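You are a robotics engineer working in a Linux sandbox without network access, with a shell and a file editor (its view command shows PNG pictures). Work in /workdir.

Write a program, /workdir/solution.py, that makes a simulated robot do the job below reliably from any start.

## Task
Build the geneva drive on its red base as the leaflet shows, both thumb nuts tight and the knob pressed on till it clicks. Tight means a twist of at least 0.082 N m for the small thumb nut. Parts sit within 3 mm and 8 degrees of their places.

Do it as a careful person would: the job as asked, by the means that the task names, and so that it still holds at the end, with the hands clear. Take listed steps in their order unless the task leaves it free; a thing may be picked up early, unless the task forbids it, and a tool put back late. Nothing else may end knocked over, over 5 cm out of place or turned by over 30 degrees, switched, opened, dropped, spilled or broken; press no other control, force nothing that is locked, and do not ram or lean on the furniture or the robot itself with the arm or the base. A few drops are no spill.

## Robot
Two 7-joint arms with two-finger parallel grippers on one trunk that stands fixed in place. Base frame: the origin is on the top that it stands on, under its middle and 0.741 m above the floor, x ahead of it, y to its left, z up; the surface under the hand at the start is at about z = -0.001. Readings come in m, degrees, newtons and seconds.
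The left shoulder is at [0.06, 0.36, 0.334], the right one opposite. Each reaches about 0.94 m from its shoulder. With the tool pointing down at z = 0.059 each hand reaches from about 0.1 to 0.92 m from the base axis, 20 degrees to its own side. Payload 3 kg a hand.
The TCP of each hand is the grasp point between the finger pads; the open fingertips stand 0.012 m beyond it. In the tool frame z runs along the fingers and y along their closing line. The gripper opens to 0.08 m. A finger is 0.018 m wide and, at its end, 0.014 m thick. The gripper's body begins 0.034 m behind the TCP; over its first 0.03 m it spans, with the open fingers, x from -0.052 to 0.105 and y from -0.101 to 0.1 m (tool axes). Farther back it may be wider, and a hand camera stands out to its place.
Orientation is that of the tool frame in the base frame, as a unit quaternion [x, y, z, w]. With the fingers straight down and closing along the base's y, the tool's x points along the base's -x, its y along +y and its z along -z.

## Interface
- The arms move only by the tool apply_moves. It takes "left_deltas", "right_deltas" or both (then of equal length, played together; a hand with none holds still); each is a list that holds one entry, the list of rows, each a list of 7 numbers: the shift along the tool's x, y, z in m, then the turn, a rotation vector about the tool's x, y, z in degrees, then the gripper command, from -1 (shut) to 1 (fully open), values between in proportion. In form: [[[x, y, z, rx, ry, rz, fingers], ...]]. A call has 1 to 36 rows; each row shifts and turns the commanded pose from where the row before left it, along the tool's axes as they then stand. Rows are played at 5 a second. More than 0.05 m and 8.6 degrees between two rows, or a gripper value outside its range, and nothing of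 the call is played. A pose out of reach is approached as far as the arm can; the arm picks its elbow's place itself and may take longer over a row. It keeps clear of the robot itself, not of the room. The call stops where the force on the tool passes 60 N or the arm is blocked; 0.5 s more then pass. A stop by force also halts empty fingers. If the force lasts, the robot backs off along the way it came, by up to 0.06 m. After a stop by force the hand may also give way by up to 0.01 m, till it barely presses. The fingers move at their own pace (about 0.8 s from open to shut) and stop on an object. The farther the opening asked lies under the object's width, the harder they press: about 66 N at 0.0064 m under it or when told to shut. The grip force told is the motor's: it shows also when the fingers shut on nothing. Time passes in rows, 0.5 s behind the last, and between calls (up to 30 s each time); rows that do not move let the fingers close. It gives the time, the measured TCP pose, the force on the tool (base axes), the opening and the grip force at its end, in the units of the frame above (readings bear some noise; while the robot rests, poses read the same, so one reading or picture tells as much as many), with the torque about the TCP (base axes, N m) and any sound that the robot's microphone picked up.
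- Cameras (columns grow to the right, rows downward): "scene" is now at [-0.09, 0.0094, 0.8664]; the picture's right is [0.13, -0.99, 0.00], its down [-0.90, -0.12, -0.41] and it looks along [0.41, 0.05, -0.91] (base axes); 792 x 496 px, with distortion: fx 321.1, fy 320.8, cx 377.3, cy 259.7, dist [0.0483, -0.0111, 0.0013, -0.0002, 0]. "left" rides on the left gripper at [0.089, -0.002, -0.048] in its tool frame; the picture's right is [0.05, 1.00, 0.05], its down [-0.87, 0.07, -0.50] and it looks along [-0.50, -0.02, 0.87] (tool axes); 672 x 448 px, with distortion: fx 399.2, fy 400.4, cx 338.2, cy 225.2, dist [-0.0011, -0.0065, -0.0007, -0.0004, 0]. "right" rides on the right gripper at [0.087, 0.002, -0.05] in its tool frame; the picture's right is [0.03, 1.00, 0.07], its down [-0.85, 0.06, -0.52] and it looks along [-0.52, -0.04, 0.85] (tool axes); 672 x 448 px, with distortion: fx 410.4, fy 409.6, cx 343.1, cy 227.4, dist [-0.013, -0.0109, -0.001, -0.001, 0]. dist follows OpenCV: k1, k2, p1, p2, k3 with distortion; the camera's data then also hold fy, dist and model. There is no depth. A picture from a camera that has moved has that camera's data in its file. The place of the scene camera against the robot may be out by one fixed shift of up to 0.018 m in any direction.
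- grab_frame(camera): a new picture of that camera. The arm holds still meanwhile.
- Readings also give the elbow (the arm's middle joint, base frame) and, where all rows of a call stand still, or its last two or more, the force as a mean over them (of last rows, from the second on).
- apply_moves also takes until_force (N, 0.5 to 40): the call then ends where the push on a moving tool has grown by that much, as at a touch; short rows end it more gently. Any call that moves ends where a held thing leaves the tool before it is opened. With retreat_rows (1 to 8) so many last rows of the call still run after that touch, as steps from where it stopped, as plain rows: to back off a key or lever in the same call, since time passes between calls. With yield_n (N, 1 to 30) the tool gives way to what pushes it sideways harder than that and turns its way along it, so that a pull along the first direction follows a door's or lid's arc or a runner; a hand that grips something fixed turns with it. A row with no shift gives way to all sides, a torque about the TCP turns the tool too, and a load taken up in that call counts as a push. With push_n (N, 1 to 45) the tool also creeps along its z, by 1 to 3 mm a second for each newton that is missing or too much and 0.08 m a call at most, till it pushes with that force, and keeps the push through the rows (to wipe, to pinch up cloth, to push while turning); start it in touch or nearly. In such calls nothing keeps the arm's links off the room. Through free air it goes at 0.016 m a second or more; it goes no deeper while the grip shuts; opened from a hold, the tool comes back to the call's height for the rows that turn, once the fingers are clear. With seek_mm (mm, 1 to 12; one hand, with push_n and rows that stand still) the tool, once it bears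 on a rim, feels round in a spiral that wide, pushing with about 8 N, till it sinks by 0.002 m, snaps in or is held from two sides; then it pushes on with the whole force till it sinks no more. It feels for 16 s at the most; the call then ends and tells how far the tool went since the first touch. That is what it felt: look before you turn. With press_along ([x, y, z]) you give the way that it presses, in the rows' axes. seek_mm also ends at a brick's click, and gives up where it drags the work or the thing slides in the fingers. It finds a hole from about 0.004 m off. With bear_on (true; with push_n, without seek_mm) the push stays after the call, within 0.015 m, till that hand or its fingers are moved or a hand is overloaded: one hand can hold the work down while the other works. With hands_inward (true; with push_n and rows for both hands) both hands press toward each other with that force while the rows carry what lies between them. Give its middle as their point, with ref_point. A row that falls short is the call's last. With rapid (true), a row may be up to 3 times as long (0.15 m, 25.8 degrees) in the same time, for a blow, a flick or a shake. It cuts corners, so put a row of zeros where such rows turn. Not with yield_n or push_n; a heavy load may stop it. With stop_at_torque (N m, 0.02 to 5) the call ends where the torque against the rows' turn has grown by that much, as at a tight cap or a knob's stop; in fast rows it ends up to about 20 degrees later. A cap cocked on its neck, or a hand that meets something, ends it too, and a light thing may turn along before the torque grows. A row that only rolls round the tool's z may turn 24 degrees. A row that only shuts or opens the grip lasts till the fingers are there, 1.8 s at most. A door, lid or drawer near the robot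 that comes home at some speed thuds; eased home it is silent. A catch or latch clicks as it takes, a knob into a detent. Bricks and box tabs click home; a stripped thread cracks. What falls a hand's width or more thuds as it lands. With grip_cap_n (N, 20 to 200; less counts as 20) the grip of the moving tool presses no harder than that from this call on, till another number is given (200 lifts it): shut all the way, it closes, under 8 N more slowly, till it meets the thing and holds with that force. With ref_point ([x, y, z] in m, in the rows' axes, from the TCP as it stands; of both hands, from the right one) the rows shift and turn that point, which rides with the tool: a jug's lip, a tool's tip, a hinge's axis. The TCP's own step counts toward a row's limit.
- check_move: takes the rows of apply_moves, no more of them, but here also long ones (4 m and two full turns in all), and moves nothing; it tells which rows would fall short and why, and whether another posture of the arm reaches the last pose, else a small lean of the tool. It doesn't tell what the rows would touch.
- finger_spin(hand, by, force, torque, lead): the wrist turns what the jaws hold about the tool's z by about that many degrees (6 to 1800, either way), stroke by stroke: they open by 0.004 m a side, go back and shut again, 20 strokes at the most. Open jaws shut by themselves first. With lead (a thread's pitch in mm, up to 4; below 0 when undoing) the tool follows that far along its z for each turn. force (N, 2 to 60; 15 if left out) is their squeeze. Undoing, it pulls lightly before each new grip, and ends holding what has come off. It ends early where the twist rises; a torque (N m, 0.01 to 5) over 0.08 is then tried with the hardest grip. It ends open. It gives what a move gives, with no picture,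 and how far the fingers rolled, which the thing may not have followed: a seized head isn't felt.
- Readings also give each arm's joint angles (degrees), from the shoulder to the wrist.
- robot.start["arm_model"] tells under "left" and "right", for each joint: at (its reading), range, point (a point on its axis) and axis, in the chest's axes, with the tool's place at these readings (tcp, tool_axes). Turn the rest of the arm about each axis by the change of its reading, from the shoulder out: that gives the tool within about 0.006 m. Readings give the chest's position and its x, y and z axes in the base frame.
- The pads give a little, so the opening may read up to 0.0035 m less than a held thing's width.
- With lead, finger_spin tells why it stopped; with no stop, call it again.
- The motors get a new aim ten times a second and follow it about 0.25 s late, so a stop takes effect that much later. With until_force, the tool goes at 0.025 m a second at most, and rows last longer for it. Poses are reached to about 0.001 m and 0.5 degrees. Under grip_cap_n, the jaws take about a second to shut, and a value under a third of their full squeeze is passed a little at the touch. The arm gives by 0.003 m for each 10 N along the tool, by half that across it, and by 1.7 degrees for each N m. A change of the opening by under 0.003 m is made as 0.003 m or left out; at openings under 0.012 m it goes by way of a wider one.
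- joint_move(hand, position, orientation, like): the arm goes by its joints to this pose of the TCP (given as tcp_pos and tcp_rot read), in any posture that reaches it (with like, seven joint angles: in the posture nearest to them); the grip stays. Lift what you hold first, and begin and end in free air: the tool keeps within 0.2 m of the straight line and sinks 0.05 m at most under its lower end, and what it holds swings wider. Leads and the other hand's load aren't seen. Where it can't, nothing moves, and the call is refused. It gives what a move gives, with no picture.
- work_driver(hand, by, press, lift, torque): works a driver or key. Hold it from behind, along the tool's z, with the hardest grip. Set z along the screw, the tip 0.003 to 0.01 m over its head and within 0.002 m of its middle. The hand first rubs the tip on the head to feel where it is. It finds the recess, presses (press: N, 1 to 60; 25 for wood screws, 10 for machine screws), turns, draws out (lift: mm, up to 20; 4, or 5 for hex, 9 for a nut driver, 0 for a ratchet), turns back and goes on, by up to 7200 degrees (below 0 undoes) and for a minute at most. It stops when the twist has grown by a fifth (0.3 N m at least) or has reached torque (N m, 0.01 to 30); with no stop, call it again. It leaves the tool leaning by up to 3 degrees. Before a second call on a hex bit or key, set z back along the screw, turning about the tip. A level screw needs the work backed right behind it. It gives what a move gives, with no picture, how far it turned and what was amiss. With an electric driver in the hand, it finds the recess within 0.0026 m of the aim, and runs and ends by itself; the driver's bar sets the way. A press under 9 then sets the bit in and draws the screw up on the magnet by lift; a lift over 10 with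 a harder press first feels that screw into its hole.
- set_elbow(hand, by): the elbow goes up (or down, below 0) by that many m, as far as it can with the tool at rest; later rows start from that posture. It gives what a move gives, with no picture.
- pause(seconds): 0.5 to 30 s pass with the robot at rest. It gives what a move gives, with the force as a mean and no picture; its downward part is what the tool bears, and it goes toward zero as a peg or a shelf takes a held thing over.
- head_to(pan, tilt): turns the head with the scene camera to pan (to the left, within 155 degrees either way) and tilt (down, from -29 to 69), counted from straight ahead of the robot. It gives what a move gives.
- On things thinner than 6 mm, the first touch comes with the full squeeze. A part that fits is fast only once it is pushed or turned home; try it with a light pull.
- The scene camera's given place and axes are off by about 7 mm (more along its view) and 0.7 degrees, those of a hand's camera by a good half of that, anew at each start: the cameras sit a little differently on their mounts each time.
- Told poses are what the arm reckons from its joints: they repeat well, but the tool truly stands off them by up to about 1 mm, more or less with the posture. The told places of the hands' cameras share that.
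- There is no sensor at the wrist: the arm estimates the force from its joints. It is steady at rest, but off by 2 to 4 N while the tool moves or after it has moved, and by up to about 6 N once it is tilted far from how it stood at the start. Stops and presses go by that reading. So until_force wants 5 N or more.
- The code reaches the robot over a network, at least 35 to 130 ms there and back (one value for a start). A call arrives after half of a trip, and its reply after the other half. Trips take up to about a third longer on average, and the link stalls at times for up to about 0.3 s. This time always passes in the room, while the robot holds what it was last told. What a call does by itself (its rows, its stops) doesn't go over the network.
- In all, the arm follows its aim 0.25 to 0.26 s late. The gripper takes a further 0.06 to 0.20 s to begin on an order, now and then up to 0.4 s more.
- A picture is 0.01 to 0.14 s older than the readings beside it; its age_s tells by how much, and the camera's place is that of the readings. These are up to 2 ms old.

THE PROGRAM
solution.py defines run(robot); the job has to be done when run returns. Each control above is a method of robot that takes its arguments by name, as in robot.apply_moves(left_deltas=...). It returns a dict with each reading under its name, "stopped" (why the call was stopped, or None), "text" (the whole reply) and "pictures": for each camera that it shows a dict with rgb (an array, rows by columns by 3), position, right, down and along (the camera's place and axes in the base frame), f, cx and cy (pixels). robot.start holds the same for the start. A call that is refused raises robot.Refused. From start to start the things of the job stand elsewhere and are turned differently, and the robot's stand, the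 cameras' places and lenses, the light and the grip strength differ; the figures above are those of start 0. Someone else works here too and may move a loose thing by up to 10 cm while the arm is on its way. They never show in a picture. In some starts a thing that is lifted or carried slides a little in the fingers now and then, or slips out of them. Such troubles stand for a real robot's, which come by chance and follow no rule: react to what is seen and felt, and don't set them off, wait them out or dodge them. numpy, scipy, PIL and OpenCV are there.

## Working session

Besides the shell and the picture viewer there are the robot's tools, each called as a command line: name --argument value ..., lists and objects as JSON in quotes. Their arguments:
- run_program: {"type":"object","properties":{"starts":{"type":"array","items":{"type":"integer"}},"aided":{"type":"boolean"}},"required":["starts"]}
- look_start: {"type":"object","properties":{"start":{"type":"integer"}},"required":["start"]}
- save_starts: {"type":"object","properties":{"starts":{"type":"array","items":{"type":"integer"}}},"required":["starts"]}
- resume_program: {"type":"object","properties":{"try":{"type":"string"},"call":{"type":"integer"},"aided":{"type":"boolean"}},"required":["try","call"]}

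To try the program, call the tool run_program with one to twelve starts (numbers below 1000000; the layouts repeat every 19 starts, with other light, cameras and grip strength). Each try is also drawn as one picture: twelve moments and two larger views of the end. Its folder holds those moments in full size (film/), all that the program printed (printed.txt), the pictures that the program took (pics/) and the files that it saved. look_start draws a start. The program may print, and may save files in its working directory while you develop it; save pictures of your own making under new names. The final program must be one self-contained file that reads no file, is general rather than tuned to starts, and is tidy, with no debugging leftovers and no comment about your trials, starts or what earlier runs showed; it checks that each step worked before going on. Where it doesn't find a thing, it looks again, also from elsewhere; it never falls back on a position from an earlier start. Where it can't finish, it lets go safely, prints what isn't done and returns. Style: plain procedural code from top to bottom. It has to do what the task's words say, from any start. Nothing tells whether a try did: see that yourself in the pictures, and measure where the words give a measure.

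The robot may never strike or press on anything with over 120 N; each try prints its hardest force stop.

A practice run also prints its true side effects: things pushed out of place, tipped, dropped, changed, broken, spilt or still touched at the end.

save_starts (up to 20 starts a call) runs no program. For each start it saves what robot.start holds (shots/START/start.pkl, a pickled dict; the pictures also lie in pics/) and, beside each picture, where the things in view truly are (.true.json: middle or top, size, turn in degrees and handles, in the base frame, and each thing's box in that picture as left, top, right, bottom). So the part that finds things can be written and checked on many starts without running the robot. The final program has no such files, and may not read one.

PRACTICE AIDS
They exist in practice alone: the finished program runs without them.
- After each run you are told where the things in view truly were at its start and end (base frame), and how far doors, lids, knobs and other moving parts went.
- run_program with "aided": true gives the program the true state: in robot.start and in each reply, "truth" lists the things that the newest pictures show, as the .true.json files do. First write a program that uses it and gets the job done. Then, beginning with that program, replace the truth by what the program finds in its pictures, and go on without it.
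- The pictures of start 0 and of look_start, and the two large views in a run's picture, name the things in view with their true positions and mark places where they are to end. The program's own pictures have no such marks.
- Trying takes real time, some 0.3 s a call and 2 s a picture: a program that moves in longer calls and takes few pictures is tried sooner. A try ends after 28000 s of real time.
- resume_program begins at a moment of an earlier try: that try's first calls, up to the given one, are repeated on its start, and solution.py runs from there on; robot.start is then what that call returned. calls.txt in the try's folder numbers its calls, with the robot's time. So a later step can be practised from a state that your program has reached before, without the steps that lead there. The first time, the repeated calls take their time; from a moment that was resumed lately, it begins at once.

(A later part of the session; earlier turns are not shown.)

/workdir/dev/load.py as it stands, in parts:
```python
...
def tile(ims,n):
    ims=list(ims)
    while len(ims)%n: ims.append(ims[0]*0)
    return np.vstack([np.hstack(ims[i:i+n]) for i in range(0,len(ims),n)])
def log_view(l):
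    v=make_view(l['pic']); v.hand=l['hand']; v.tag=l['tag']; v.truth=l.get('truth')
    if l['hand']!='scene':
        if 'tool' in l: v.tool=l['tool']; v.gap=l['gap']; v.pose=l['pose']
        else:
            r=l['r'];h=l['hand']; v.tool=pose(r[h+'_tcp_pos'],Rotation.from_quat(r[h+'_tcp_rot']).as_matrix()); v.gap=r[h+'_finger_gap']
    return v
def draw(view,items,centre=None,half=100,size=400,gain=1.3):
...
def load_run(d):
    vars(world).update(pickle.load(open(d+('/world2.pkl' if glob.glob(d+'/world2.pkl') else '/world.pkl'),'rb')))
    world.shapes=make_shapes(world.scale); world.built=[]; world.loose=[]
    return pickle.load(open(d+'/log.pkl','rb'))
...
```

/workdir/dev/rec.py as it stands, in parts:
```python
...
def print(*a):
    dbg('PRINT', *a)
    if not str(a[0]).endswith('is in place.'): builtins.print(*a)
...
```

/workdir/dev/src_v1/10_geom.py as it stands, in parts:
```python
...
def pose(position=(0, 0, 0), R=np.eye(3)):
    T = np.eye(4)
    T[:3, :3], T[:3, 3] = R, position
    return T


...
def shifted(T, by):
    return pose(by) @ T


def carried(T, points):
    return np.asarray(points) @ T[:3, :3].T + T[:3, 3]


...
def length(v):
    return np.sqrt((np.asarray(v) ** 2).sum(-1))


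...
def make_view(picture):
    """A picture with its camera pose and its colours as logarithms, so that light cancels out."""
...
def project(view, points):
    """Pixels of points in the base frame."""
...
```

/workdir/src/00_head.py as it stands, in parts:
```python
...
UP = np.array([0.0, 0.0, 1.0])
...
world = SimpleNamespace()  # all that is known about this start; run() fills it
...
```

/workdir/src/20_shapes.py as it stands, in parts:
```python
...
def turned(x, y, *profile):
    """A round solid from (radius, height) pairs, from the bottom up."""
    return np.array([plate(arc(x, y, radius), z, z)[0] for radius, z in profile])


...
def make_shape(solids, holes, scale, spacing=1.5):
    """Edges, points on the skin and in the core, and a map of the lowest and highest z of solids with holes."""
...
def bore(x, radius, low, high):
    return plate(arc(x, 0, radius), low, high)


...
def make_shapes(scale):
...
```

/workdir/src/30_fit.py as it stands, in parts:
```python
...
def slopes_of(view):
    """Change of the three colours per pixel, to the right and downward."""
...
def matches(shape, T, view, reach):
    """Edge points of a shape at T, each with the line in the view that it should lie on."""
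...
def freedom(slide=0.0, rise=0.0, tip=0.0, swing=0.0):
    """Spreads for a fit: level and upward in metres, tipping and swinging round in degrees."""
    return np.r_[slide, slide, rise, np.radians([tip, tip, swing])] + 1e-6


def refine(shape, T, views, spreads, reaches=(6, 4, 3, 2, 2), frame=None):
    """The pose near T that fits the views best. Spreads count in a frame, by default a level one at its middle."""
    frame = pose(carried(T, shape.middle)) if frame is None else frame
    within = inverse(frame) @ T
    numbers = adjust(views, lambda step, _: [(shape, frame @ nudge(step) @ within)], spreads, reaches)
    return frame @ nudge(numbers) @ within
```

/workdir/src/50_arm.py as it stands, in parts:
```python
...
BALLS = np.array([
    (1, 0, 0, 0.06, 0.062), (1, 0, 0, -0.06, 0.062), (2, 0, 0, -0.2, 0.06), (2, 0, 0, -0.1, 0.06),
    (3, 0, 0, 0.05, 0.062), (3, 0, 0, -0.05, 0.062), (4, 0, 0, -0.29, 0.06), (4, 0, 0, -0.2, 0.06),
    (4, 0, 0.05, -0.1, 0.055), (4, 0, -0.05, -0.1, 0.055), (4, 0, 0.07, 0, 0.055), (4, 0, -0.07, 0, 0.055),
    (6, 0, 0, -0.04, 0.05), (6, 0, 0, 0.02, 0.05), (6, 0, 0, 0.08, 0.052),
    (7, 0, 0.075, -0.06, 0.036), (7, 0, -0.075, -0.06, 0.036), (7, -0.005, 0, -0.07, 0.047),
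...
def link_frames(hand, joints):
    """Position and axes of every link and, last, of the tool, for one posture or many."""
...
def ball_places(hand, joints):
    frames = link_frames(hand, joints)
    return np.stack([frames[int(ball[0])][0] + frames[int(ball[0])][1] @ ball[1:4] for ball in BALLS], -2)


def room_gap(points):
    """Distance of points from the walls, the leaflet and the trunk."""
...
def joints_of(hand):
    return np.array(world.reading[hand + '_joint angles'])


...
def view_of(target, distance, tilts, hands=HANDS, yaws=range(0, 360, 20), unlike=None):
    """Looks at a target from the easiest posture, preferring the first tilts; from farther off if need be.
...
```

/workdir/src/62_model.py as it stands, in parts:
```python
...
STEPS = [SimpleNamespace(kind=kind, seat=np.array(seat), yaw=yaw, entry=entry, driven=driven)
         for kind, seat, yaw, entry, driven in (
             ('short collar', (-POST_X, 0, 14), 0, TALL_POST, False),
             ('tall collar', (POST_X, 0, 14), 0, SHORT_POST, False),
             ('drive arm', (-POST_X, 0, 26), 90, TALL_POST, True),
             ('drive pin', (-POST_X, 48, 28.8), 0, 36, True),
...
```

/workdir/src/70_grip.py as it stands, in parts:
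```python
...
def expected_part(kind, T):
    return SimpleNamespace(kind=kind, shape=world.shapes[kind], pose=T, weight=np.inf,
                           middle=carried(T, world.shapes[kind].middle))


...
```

```bash
cd /workdir && grep -n -B1 -A2 "passed its" runs/014_start59/debug.txt | grep -v PRINT | cut -c1-210 | head -30; grep -n -A16 "take drive pin" runs/014_start59/debug.txt runs/014_start66/debug.txt | cut -c18-230 | head -44
```

```text
119-[673 t1000 v237] survey [ 0.2   0.55 -0.01] []
120:[675 t1006 v237]     joint_move {} [ 489.3 -507.6  325. ] F [2.4, 0.6, -1.3] stopped (right hand): the force on the tool passed its limit at 311 N (the readings are fr  
122-[689 t1022 v241] survey [ 0.42 -0.55 -0.01] [('knob', [368.0, -328.0, 10.0], 156)]
123-[703 t1044 v245] survey [ 0.2  -0.55 -0.01] [('knob', [368.0, -328.0, 10.0], 156), ('nut', [292.0, -266.0, 10.0], 289)]
--
140-[839 t1238 v297] survey [ 0.2  -0.11 -0.01] [('nut', [292.0, -267.0, 10.0], 197), ('knob', [367.0, -328.0, 12.0], 90), ('crank', [350.0, -224.0, 13.0], 874), ('star wheel', [199.0, -244.0, 12.0], 1771), ('n
141:[841 t1247 v297]     joint_move {} [708.9 142.8 293.5] F [0.8, -0.6, 0.7] stopped (left hand): the force on the tool passed its limit at 133 N (the readings are fro  
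143-[849 t1254 v299] survey [ 0.64  0.11 -0.01] [('lock cam', [549.0, 356.0, 14.0], 871), ('drive pin', [395.0, 72.0, 17.0], 25)]
144-[857 t1265 v303] survey [ 0.42  0.33 -0.01] [('drive pin', [395.0, 72.0, 17.0], 25), ('lock cam', [549.0, 355.0, 13.0], 526)]
--
150-[918 t1380 v327] survey [ 0.2   0.55 -0.01] []
151:[920 t1386 v327]     joint_move {} [ 490.7 -508.3  325.5] F [0.3, -0.3, -0.1] stopped (right hand): the force on the tool passed its limit at 681 N (the readings are fr  
153-[934 t1400 v331] survey [ 0.42 -0.55 -0.01] [('knob', [369.0, -328.0, 11.0], 159)]
154-[948 t1420 v335] survey [ 0.2  -0.55 -0.01] [('knob', [369.0, -328.0, 11.0], 159), ('nut', [292.0, -266.0, 11.0], 261)]
--
174-[1087 t1610 v387] survey [ 0.52  0.12 -0.  ] [('lock cam', [549.0, 355.0, 13.0], 599), ('drive pin', [527.0, 127.0, -3.0], 16), ('drive pin', [685.0, 88.0, -5.0], 19)]
175:[1093 t1622 v388]     joint_move {} [688.3 157.  162.1] F [0.2, -0.6, 1.1] stopped (left hand): the force on the tool passed its limit at 60 N (the readings are from  
177-[1097 t1627 v389] close drive pin ('drive pin', array([696.27,  76.63,  -5.18]), 'lean', 90, 'share', 0.36, 0.36, 1)
debug.txt:39:[126 t183 v34] take drive pin left tilt 0 w 10.2 cost 0.8 [ 34.   2.  -6. 167.   1.  10. -83.]
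debug.txt-40-[130 t189 v35]     take share 0.54 [ 0.14 -0.58 -0.03]
debug.txt-41-[134 t195 v35]    taken gap 8.6
debug.txt-42-[137 t200 v36]     held [0.71, 0.71] [-0.02 -0.03  0.05] [0.01 0.12 0.01] gap 8.6
debug.txt-43-[137 t200 v36]     model 0.82 1856 [0.36 0.18 0.1 ] [0.03 0.   0.03] drive 0.2
debug.txt-44-[138 t201 v36]     lower to [385.85  69.17  43.32]
debug.txt-45-[139 t204 v36]     lowered True [-0.15 -0.37 -2.72]
debug.txt-46-[142 t207 v37]     model 0.65 1733 [ 0.09  0.18 -0.05] [ 0.01 -0.02  0.01] drive 0.5
debug.txt-47-[142 t207 v37]     shows_seated share 0.58 [ 0.49 -0.3  -3.39]
debug.txt-48-[144 t209 v38]     model 0.64 1798 [ 0.01  0.23 -0.07] [0.06 0.05 0.01] drive 2.2
debug.txt-49-[144 t209 v38]     shows_seated share 0.07 [ 0.01  0.02 -1.05]
debug.txt-50-[146 t211 v39]     model 0.67 1667 [ 0.15 -0.64  0.04] [ 0.05 -0.02  0.08] drive 0.8
debug.txt-51-[146 t211 v39]     shows_seated share 0.49 [ 0.41 -0.37 -3.15]
debug.txt-52-[148 t213 v40] PRINT the drive pin is not seen on its seat
debug.txt-53-[156 t220 v44] survey [0.39 0.07 0.03] [('crank', [351.0, -225.0, 12.0], 597), ('nut', [230.0, -142.0, 11.0], 189)]
debug.txt-54-[164 t235 v48] survey [ 0.41  0.31 -0.01] [('lock cam', [550.0, 356.0, 13.0], 842)]
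debug.txt-55-[175 t252 v52] survey [ 0.28 -0.25 -0.01] [('crank', [351.0, -226.0, 12.0], 778), ('star wheel', [200.0, -244.0, 12.0], 1312), ('nut', [292.0, -266.0, 10.0], 258), ('nut', [232.0, -142.0, 10.0], 296),

debug.txt:41:[120 t195 v34] take drive pin right tilt 0 w 10.7 cost 1.0 [ 66.  17.   2. 130.  -1.  33.   9.]
debug.txt-42-[124 t201 v35]     take share 0.64 [-0.24  0.55  0.01]
debug.txt-43-[128 t208 v35]    taken gap 9.5
debug.txt-44-[131 t213 v36]     held [0.65, 0.66] [0.15 0.2  0.01] [ 0.01  0.09 -0.01] gap 9.5
debug.txt-45-[131 t213 v36]     model 0.7 2179 [ 0.34 -0.61 -0.1 ] [-0.08 -0.01 -0.07] drive 0.0
debug.txt-46-[132 t216 v36]     lower to [325.62 -59.9   53.22]
debug.txt-47-[133 t220 v36]     lowered True [-0.12  0.3  -1.92]
debug.txt-48-[136 t223 v37]     model 0.65 2104 [0.33 0.19 0.18] [-0.05 -0.08 -0.  ] drive -0.9
debug.txt-49-[136 t223 v37]     shows_seated share 0.55 [ 0.3  -0.47 -2.64]
debug.txt-50-[138 t225 v38]     model 0.66 1691 [ 0.12 -0.07 -0.33] [ 0.02 -0.04  0.09] drive -0.3
debug.txt-51-[138 t225 v38]     shows_seated share 0.64 [-0.05 -0.1  -3.56]
debug.txt-52-[140 t227 v39]     model 0.66 1635 [-0.01  0.01 -0.24] [-0.06  0.05 -0.02] drive 0.6
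debug.txt-53-[140 t227 v39]     shows_seated share 0.25 [ 0.01 -0.08 -2.13]
debug.txt-54-[142 t230 v40] PRINT the drive pin is not seen on its seat
debug.txt-55-[150 t236 v44] survey [ 0.33 -0.06  0.04] [('crank', [357.0, -356.0, 21.0], 480), ('star wheel', [288.0, -285.0, 21.0], 1219), ('nut', [466.0, -208.0, 18.0], 210), ('nut', [385.0, -223.0, 19.0], 229),
debug.txt-56-[156 t256 v46] close drive pin ('drive pin', array([494.57, 231.01,   3.14]), 'lean', 90, 'share', 0.4, 0.4, 1)
debug.txt-57-[156 t256 v46] PRINT no hand can take the drive pin as it lies
```

```bash
cd /workdir && cat > dev/load2.py <<'E'
exec(open('/workdir/dev/load.py').read())
def open_run(n):
    d=sorted(glob.glob(f'/workdir/runs/*_start{n}'))[-1] if '_' not in str(n) else '/workdir/runs/'+n
    return d,pickle.load(open(d+'/log.pkl','rb'))
_SH={}
def restore(l):
    w=dict(l['world']); vars(world).update(w); world.random=np.random.default_rng(0)
    if 'scale' in w:
        if w['scale'] not in _SH: _SH[w['scale']]=make_shapes(w['scale'])
        world.shapes=_SH[w['scale']]
    world.built=STEPS[:w['built']]
    world.loose=[expected_part(k,T) for k,T,_ in w['loose']]
    world.held=w['held'] and SimpleNamespace(shape=world.shapes[w['held']['kind']],**w['held'])
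    return as_view(l)
def as_view(l):
    rgb=l['rgb'].astype(np.float32)
    return SimpleNamespace(told=l['told'],pose=l['told']@world.mount_error[l['hand']],others=[],rgb=rgb,tone=np.log(cv2.GaussianBlur(rgb,(0,0),0.7)+6),K=l['K'],dist=l['dist'],hand=l['hand'],gap=l['gap'],tool=l['tool'])
def scene_view(path):
    j=json.load(open(path[:-4]+'.json')); j['rgb']=cv2.imread(path)[:,:,::-1]; return make_view(j)
E
cat > dev/v2.py <<'E'
exec(open('/workdir/dev/load2.py').read())
d,L=open_run(59); restore(L[40]); print(world.walls)
v=scene_view(sorted(glob.glob(d+'/pics/*scene.png'))[1]); im=cv2.resize(v.rgb[:,:,::-1].astype(np.uint8),None,fx=1.6,fy=1.6)
for n,dist in world.walls:
    t=np.cross(n,UP)
    for z in (world.table,):
        for p in project(v,np.array([n*dist+t*s+z*UP for s in np.arange(-1,1,0.02)])): cv2.circle(im,tuple(np.int32(p*1.6)),2,(0,0,255),-1)
for P in ([.489,-.508,.325],[.709,.143,.293],[.688,.157,.162]):
    a,b=project(v,np.array([P,[*P[:2],0]]))*1.6; cv2.line(im,tuple(np.int32(a)),tuple(np.int32(b)),(255,0,0),2)
cv2.imwrite('dev/a.png',im)
E
python3 dev/v2.py
```

```text
[(array([ 0.966, -0.259,  0.   ]), np.float64(0.7271347914811359)), (array([-0.259, -0.966,  0.   ]), np.float64(0.5656137524426881))]
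```

View /workdir/dev/a.png

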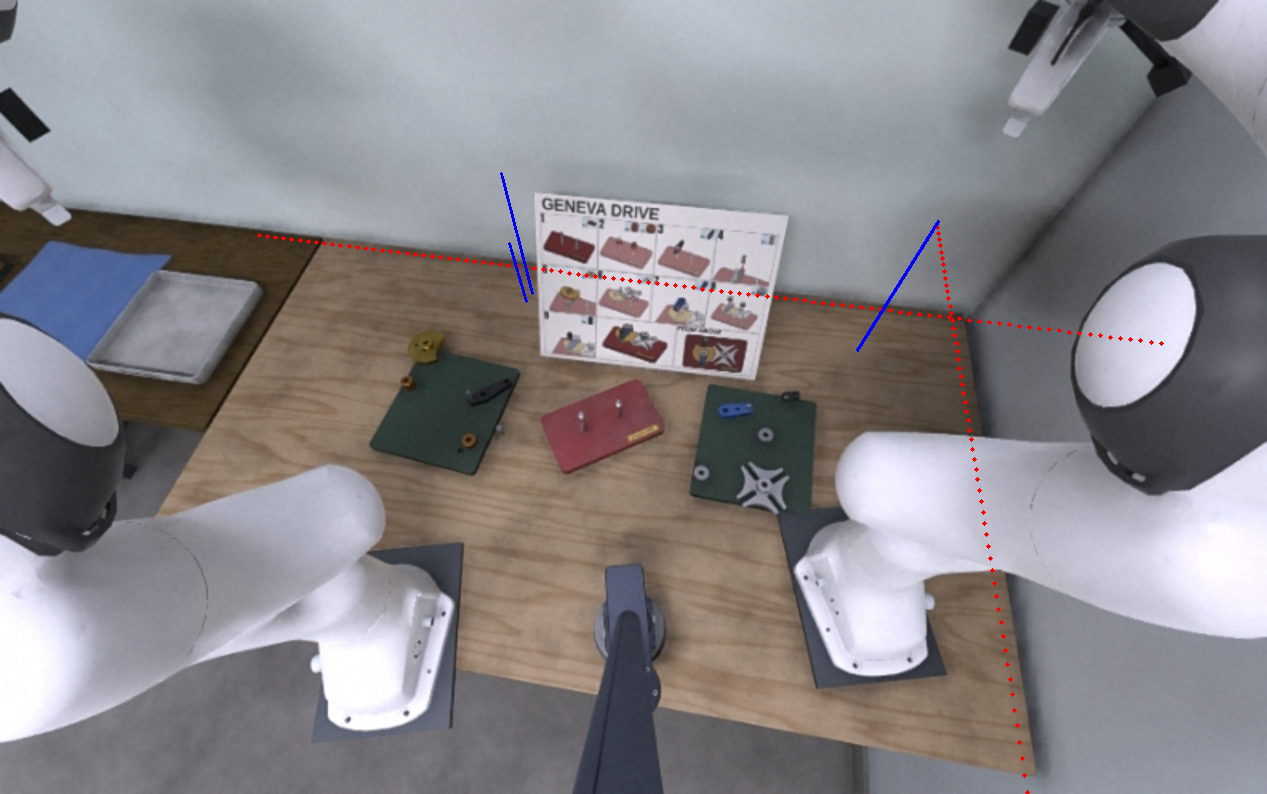

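```bash
cd /workdir && grep -n -E "^ *(67[4-7]|84[0-3]|109[2-5])\b" runs/014_start59/calls.txt | cut -c1-420; head -3 runs/014_start59/calls.txt | cut -c1-300
```

```text
674:674 999.6 s grab_frame
675:675 1004.3 s joint_move
676:676 1005.6 s joint_move
677:677 1007.4 s joint_move
840:840 1237.8 s grab_frame
841:841 1244.9 s joint_move
842:842 1247.2 s joint_move
843:843 1248.1 s joint_move
1092:1092 1620.6 s joint_move
1093:1093 1620.6 s grab_frame
1094:1094 1621.8 s joint_move
1095:1095 1622.9 s joint_move
1 3.6 s joint_move
2 6.2 s joint_move
3 6.2 s grab_frame
```

```bash
cd /workdir && cat >> dev/load2.py <<'E'
def fake_robot(log):
    def command(name,**kw):
        if name=='joint_move':
            h=kw['hand']; log.append((h,joints_of(h),np.array(kw['like'])))
            world.reading=dict(world.reading); world.reading.update({h+'_joint angles':kw['like'],h+'_tcp_pos':kw['position'],h+'_tcp_rot':kw['orientation'],'stopped':None})
        return world.reading
    globals()['command']=command; globals()['look']=lambda h:None
E
cat > dev/t14.py <<'E'
exec(open('/workdir/dev/load2.py').read())
d,L=open_run(59)
for i,tg,hit in ((237,[.48,-.49],[.4893,-.5076,.325]),(297,[.70,.17],[.7089,.1428,.2935])):
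    restore(L[i]); log=[]; fake_robot(log)
    view_of(np.r_[tg,world.table],0.28,(25,10,40,-5))
    print('actual end', L[i+1]['hand'], L[i+1]['world']['reading'][L[i+1]['hand']+'_joint angles'])
    for h,a,b in log:
        q=np.linspace(a,b,60); p=link_frames(h,q)[-1][0]; k=length(p-hit).argmin()
        B=ball_places(h,q); g=(room_gap(B)-BALLS[:,4])[:,4:]
        print(h,a.round(),b.round(),'tcp',p[0],p[-1],'nearest',k,length(p-hit).min(),'gap there',g[k].min(),g[k].argmin()+4,'least',g.min(),g.min(1).argmin())
E
python3 dev/t14.py
```

```text
actual end right [-15.4, 2.3, 5.4, 137.6, -22.4, 59.0, -35.1]
left [-65. -22.  -2. 164.  -4.  64.  -5.] [-30. -25.   0. 120.   0.  85. -75.] tcp [0.149 0.598 0.185] [0.423 0.569 0.497] nearest 59 1.0927434693345475 gap there 0.16732650016386008 4 least 0.16732650016386008 59
right [-19. -25.  -1. 120.  -0.  85. -64.] [-14.   2.   5. 138. -22.  59. -35.] tcp [ 0.453 -0.503  0.497] [ 0.475 -0.483  0.188] nearest 32 0.002589944441778932 gap there 0.016843870968943943 16 least 0.016026405927926847 37
actual end left [45.6, 32.2, -35.2, 107.2, 59.2, 41.3, 94.8]
left [117.  -2. -44. 144.  30.  50.  50.] [103. -22. -52. 136.  50.  50.  64.] tcp [ 0.135 -0.064  0.185] [ 0.308 -0.086  0.381] nearest 59 0.47034447849205013 gap there 0.18338584600491462 15 least 0.009201470593043375 0
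left [103. -22. -52. 136.  50.  50.  64.] [ 55.   3. -48. 110.  71.  46.  94.] tcp [ 0.308 -0.086  0.381] [0.707 0.191 0.472] nearest 52 0.1732034605083481 gap there 0.05587239569744432 16 least 0.049446421717054746 59
left [ 55.   3. -48. 110.  71.  46.  94.] [ 48.  34. -39. 106.  60.  43.  93.] tcp [0.707 0.191 0.472] [0.715 0.172 0.185] nearest 38 0.0264741880155112 gap there 0.012318708100770438 16 least 0.009054386430063434 52
```

```bash
cd /workdir && tail -n 32 runs/014_start72/debug.txt | cut -c1-200; cat > dev/v3.py <<'E'
exec(open('/workdir/dev/load2.py').read())
ims=[];ims2=[]
for n,i in [a.split(':') for a in sys.argv[1:]]:
    d,L=open_run(n); v=restore(L[int(i)]); T0=v.tool@world.held.pose; sh=world.held.shape
    c=carried(T0,sh.middle); half=max(75,sh.radius*3600)
    ims.append(draw(v,[],c,half,400,1.6)); ims2.append(draw(v,[(sh,T0)],c,half,400,1.6))
cv2.imwrite('dev/a.png',tile(ims+ims2,len(ims)))
E
python3 dev/v3.py 72:64 72:69 72:36 72:$(grep "held" runs/014_start72/debug.txt | tail -1 | sed 's/.* v\([0-9]*\)\].*/\1/')
```

```text
[336 t640 v74]     apply_moves {'until_force': 7} [ 339.5 -188.9   21.9] F [0.4, 1.9, 4.0] stopped in row 9 (left hand): the force on the tool changed by as much as was asked; the c  
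[344 t648 v76] close nut ('nut', array([ 339.22, -191.17,   13.44]), 'lean', 0, 'share', 0.65, 0.66, 2)
[344 t648 v76] take nut left tilt 0 w 26.1 cost 0.6 [ 62.  33.   1. 112.  -1.  35.  19.]
[348 t653 v77]     take share 0.55 [ 0.25 -0.05 -0.05]
[352 t659 v77]    taken gap 25.6
[355 t663 v78]     held [0.36, 0.4] [-0.35  0.49 -0.2 ] [ 0.01  0.12 -0.06] gap 25.6
[355 t663 v78]     model 0.59 3788 [0.36 0.02 0.44] [-0.2  -0.02 -0.16] drive -1.1
[356 t665 v78]     screw to [383.54  76.89  70.19]
[357 t668 v78]     apply_moves {'until_force': 6} [383.3  77.3  76.8] F [-0.1, 4.4, 2.3] stopped in row 8 (left hand): the force on the tool changed by as much as was asked; the c  
[358 t734 v78]     finger_spin {} [383.5  76.9  73.8] F [0.1, 1.9, 2.5] None  1160.0
[359 t807 v78]     finger_spin {} [383.4  77.1  71.5] F [-0.8, 3.9, 3.3] the twist at the wrist rose to the torque asked for  793.0
[361 t808 v79]     model 0.6 3242 [-0.44  0.27 -0.  ] [ 0.18 -0.11  0.26] drive -0.6
[361 t808 v79]     shows_seated share 0.52 [-0.03  0.11 -0.06]
[361 t808 v79] PRINT The nut is in place.
[366 t815 v81] close knob ('knob', array([ 410.  , -234.53,   14.68]), 'lean', 88, 'share', 0.48, 0.49, 2)
[366 t815 v81] take knob left tilt -45 w 19.0 cost 5.8 [ 66.  60.   9.  65. -45.  84. -45.]
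[372 t826 v82]     take share 0.6 [ 0.23 -0.16  0.13]
[376 t832 v82]    taken gap 17.6
[380 t839 v83]     held [0.67, 0.71] [0.22 0.36 0.25] [ 0.01  0.03 -1.26] gap 17.6
[380 t839 v83]     model 0.56 2521 [-0.04  0.09  0.08] [ 0.17 -0.06 -0.16] drive -0.8
[381 t842 v83]     lower to [356.69  -1.86  85.33]
[382 t846 v83]     apply_moves {'until_force': 7} [357.2  -2.4  86.2] F [-2.7, 0.9, 0.4] stopped in row 17 (left hand): the force on the tool changed by as much as was asked; the   
[382 t846 v83]     lowered True [ 0.51 -0.54  0.87]
[383 t849 v83]     apply_moves {'push_n': 12} [357.2  -2.6  85.2] F [-2.9, 3.6, 13.7] None  
[384 t851 v83]     apply_moves {'push_n': 18} [357.5  -2.6  84.7] F [-4.1, 3.0, 17.4] None  
[385 t854 v83]     apply_moves {'push_n': 25} [358.5  -2.9  84.4] F [-2.3, 3.2, 25.6] None  
[386 t856 v83]     apply_moves {'push_n': 33} [358.7  -3.7  82.8] F [-2.7, 4.3, 32.3] None snap 
[389 t860 v84]     model 0.52 2456 [ 0.23 -0.23 -0.02] [ 0.15 -0.08 -0.07] drive -0.9
[389 t860 v84]     shows_seated share 0.55 [-0.03  0.1  -0.86]
[389 t860 v84] PRINT The knob is in place.
[389 t860 v84] PRINT The geneva drive is built.
[392 t866 v84] END cpu 47.363409512
```

View /workdir/dev/a.png

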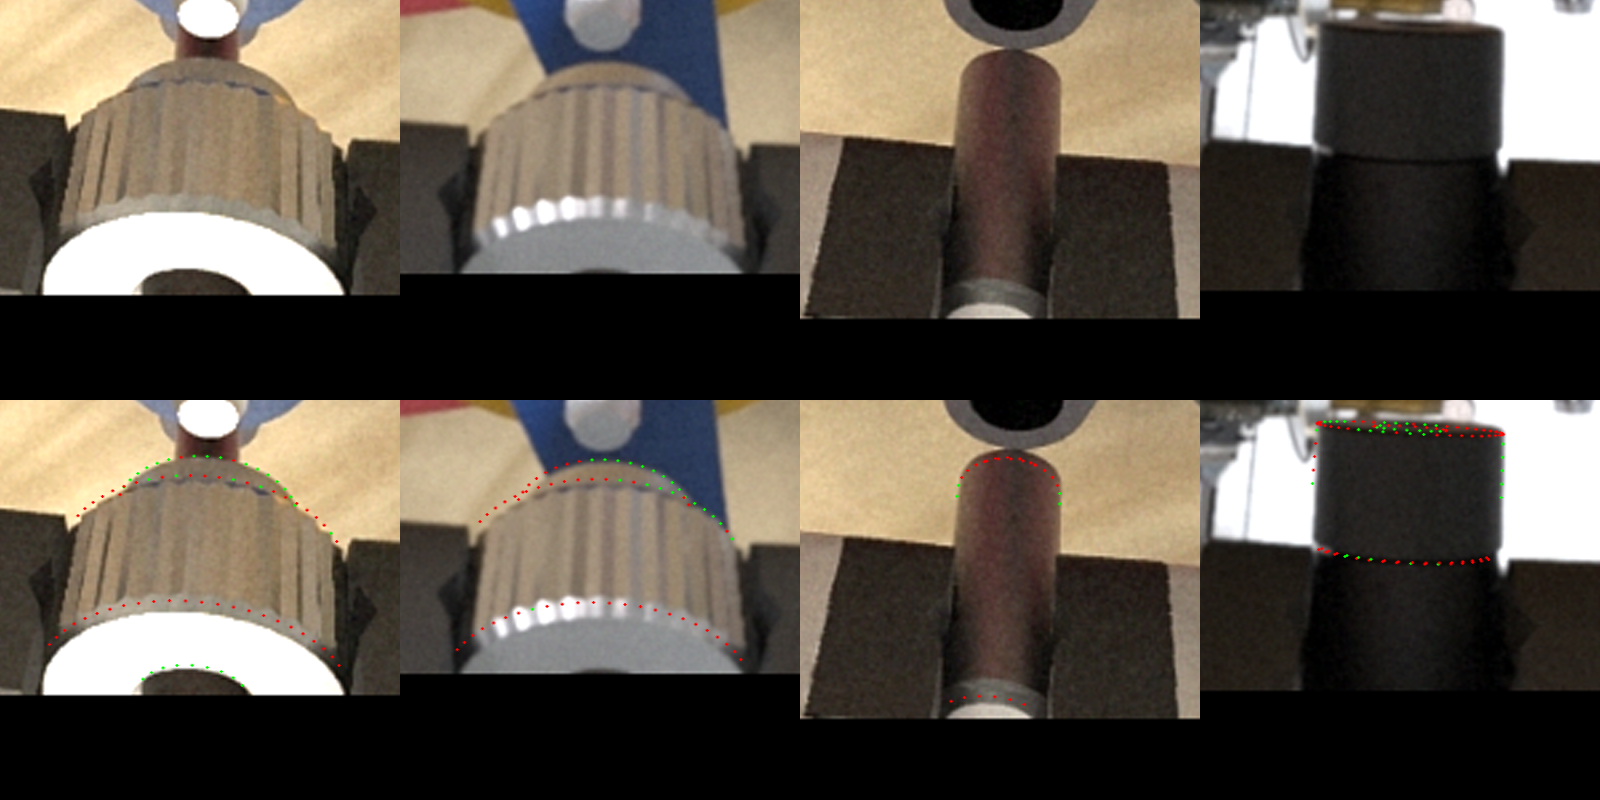

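```bash
cd /workdir && cat > dev/t15.py <<'E'
exec(open('/workdir/dev/load2.py').read())
kind=sys.argv[1]
fits=pickle.load(open('/workdir/dev/fits.pkl','rb'))
S=[]
def crop(v):
    slopes_of(v); v.tone=None; v.rgb=np.broadcast_to(np.zeros(1,np.uint8),v.rgb.shape); return v
for d in DATA:
    L=load_run(d)
    for k,T in fits[d]:
        if k==kind:
            for l in L:
                if 'target' in l and length(l['target']['centre']-carried(T,world.shapes[k].middle))<0.004 and (l['tag'].startswith('side') or kind=='knob' or abs(T[2,2])<0.9):
                    v=log_view(l); v.pose=v.told@world.mount_error[v.hand]; S.append((crop(v),T,world.scale))
for d in sorted(glob.glob('/workdir/runs/01[4-9]_*')):
    L=pickle.load(open(d+'/log.pkl','rb'))
    for i,l in enumerate(L):
        h=l['world']['held']
        if h and h['kind']==kind:
            v=restore(l); S.append((crop(v),v.tool@h['pose'],world.scale))
            if 'take' in L[i-1]['tag']: S.append((crop(as_view(L[i-1])),h['tool']@h['pose'],world.scale))
del L
print(len(S))
if kind=='nut':
    p=dict(rb=8.5,cb=0.4,z1=5.5,r=12.9,c=0.9,h=16.7,rh=4.6)
    dr=lambda p:([turned(0,0,(p['rb']-p['cb'],0),(p['rb'],p['cb']),(p['rb'],p['z1'])),turned(0,0,(p['r']-p['c'],p['z1']),(p['r'],p['z1']+p['c']),(p['r'],p['h']-p['c']),(p['r']-p['c'],p['h']))],[bore(0,p['rh'],0,p['h'])])
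elif kind=='drive pin':
    p=dict(r=5,c=1.0,h=24.5)
    dr=lambda p:([turned(0,0,(p['r']-p['c'],0),(p['r'],p['c']),(p['r'],p['h']-p['c']),(p['r']-p['c'],p['h']))],[])
else:
    p=dict(r0=8.9,z0=10.5,r1=8.4,r2=9.0,r3=9.3,r4=9.0,r5=7.4,h=30.4)
    dr=lambda p:([bore(0,p['r0'],0,p['z0']),turned(0,0,(p['r1'],p['z0']),(p['r2'],16),(p['r3'],22),(p['r4'],26),(p['r5'],p['h']-1.6),(3,p['h']))],[])
def score(p,keep=False):
    sh={}; tot=[]
    for j,(v,T,k) in enumerate(S):
        if k not in sh: sh[k]=make_shape(*dr(p),k,0.8)
        T2=refine(sh[k],T,[v],freedom(0.0007,0.0002,0.5,1),(4,2,2))
        f=matches(sh[k],T2,v,3); tot.append((f.spans*f.clear*np.exp(-(f.offsets/1.0)**2)).sum()/f.spans.sum())
        if keep: S[j]=(v,shifted(T,(T2-T)[:3,3]*[1,1,0]),k)
    return np.mean(tot)
best=score(p,True); best=score(p); print(best)
for step in (0.4,0.2,0.2,0.1):
    for key in p:
        for sgn in (1,-1):
            moved=False
            while True:
                q=dict(p); q[key]=round(q[key]+sgn*step,2)
                if q[key]<=0: break
                s=score(q)
                if s>best+0.001: best,p,moved=s,q,True
                else: break
            if moved: break
    print(round(best,3),p,flush=True)
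E
(python3 dev/t15.py nut > /tmp/a.txt 2>&1 & (python3 dev/t15.py knob; python3 dev/t15.py "drive pin") > /tmp/b.txt 2>&1; wait); cat /tmp/a.txt /tmp/b.txt
```

```text
34
0.46502009397396704
0.508 {'rb': 8.5, 'cb': 0.4, 'z1': 5.1, 'r': 12.9, 'c': 0.5, 'h': 16.3, 'rh': 4.6}
0.547 {'rb': 8.9, 'cb': 0.2, 'z1': 5.1, 'r': 12.9, 'c': 0.3, 'h': 15.9, 'rh': 4.4}
0.564 {'rb': 8.9, 'cb': 0.2, 'z1': 5.1, 'r': 12.9, 'c': 0.1, 'h': 15.7, 'rh': 4.4}
0.582 {'rb': 8.9, 'cb': 0.1, 'z1': 5.2, 'r': 12.8, 'c': 0.1, 'h': 15.9, 'rh': 4.4}
24
0.4772377893011524
0.528 {'r0': 8.5, 'z0': 10.5, 'r1': 7.2, 'r2': 9.0, 'r3': 9.3, 'r4': 9.0, 'r5': 7.4, 'h': 30.4}
0.534 {'r0': 8.5, 'z0': 10.3, 'r1': 7.2, 'r2': 9.0, 'r3': 9.1, 'r4': 9.0, 'r5': 7.4, 'h': 30.4}
0.54 {'r0': 8.5, 'z0': 10.3, 'r1': 7.4, 'r2': 9.0, 'r3': 9.1, 'r4': 9.0, 'r5': 7.4, 'h': 30.4}
0.541 {'r0': 8.5, 'z0': 10.3, 'r1': 7.4, 'r2': 9.0, 'r3': 9.1, 'r4': 9.0, 'r5': 7.4, 'h': 30.5}
18
0.5329816293337308
0.553 {'r': 5, 'c': 1.0, 'h': 24.9}
0.587 {'r': 5, 'c': 1.2, 'h': 24.9}
0.587 {'r': 5, 'c': 1.2, 'h': 24.9}
0.587 {'r': 5, 'c': 1.2, 'h': 24.9}
```

```bash
cd /workdir && python3 - <<'E'
s=open('dev/t15.py').read()
a=s.index("if kind=='nut':"); b=s.index("def score")
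s=s[:a]+'''if kind=='nut':
    p=dict(rb=8.9,z1=5.0,r=12.9,rt=12.2,h=16.0,rh=4.4)
    dr=lambda p:([bore(0,p['rb'],0,p['z1']),turned(0,0,(p['rt'],p['z1']),(p['r'],p['z1']+1.2*(p['r']-p['rt'])),(p['r'],p['h']-1.2*(p['r']-p['rt'])),(p['rt'],p['h']))],[bore(0,p['rh'],0,p['h'])])
elif kind=='drive pin':
    p=dict(r=5,c=1.1,h=25)
    dr=lambda p:([turned(0,0,(p['r']-p['c'],0),(p['r'],1.2*p['c']),(p['r'],p['h']-1.2*p['c']),(p['r']-p['c'],p['h']))],[])
else:
    p=dict(r0=8.6,z0=10.3,r1=8.0,r2=8.8,r3=9.1,r4=9.0,r5=7.4,h=30.2)
    dr=lambda p:([bore(0,p['r0'],0,p['z0']),turned(0,0,(p['r1'],p['z0']),(p['r2'],16),(p['r3'],22),(p['r4'],26),(p['r5'],p['h']-1.6),(3,p['h']))],[])
'''+s[b:]
s=s.replace("for step in (0.4,0.2,0.2,0.1):","for step in (0.2,0.1):")
s=s.replace("v.tone=None; v.rgb=np.broadcast_to(np.zeros(1,np.uint8),v.rgb.shape); return v","v.tone=None; v.rgb=v.rgb.astype(np.uint8); return v")
s+='''
S.sort(key=lambda s:length(s[0].pose[:3,3]-s[1][:3,3]))
ims=[]
for v,T,k in S[:10:2]:
    sh=make_shape(*dr(p),k,0.8); T=refine(sh,T,[v],freedom(0.0007,0.0002,0.5,1),(4,2,2))
    ims.append(draw(v,[(sh,T)],carried(T,sh.middle),70,340,1.6))
cv2.imwrite('/tmp/%s.png'%kind[:3],tile(ims,5))
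'''
open('dev/t15.py','w').write(s)
E
(python3 dev/t15.py nut > /tmp/a.txt 2>&1 & (python3 dev/t15.py knob; python3 dev/t15.py "drive pin") > /tmp/b.txt 2>&1; wait); cat /tmp/a.txt /tmp/b.txt; python3 -c "
import cv2,numpy as np
cv2.imwrite('dev/a.png',np.vstack([cv2.imread('/tmp/%s.png'%k) for k in ('nut','dri','kno')]))"
```

```text
34
0.46807138787293345
0.562 {'rb': 8.5, 'z1': 5.0, 'r': 12.9, 'rt': 12.6, 'h': 15.8, 'rh': 4.4}
0.585 {'rb': 8.6, 'z1': 5.2, 'r': 12.7, 'rt': 12.6, 'h': 16.0, 'rh': 4.4}
24
0.49455599400054484
0.544 {'r0': 8.6, 'z0': 10.3, 'r1': 7.4, 'r2': 9.0, 'r3': 9.1, 'r4': 9.0, 'r5': 7.4, 'h': 30.4}
0.544 {'r0': 8.6, 'z0': 10.3, 'r1': 7.4, 'r2': 9.0, 'r3': 9.1, 'r4': 9.0, 'r5': 7.4, 'h': 30.4}
18
0.5659287728778098
0.572 {'r': 5, 'c': 1.1, 'h': 25.2}
0.572 {'r': 5, 'c': 1.1, 'h': 25.2}
```

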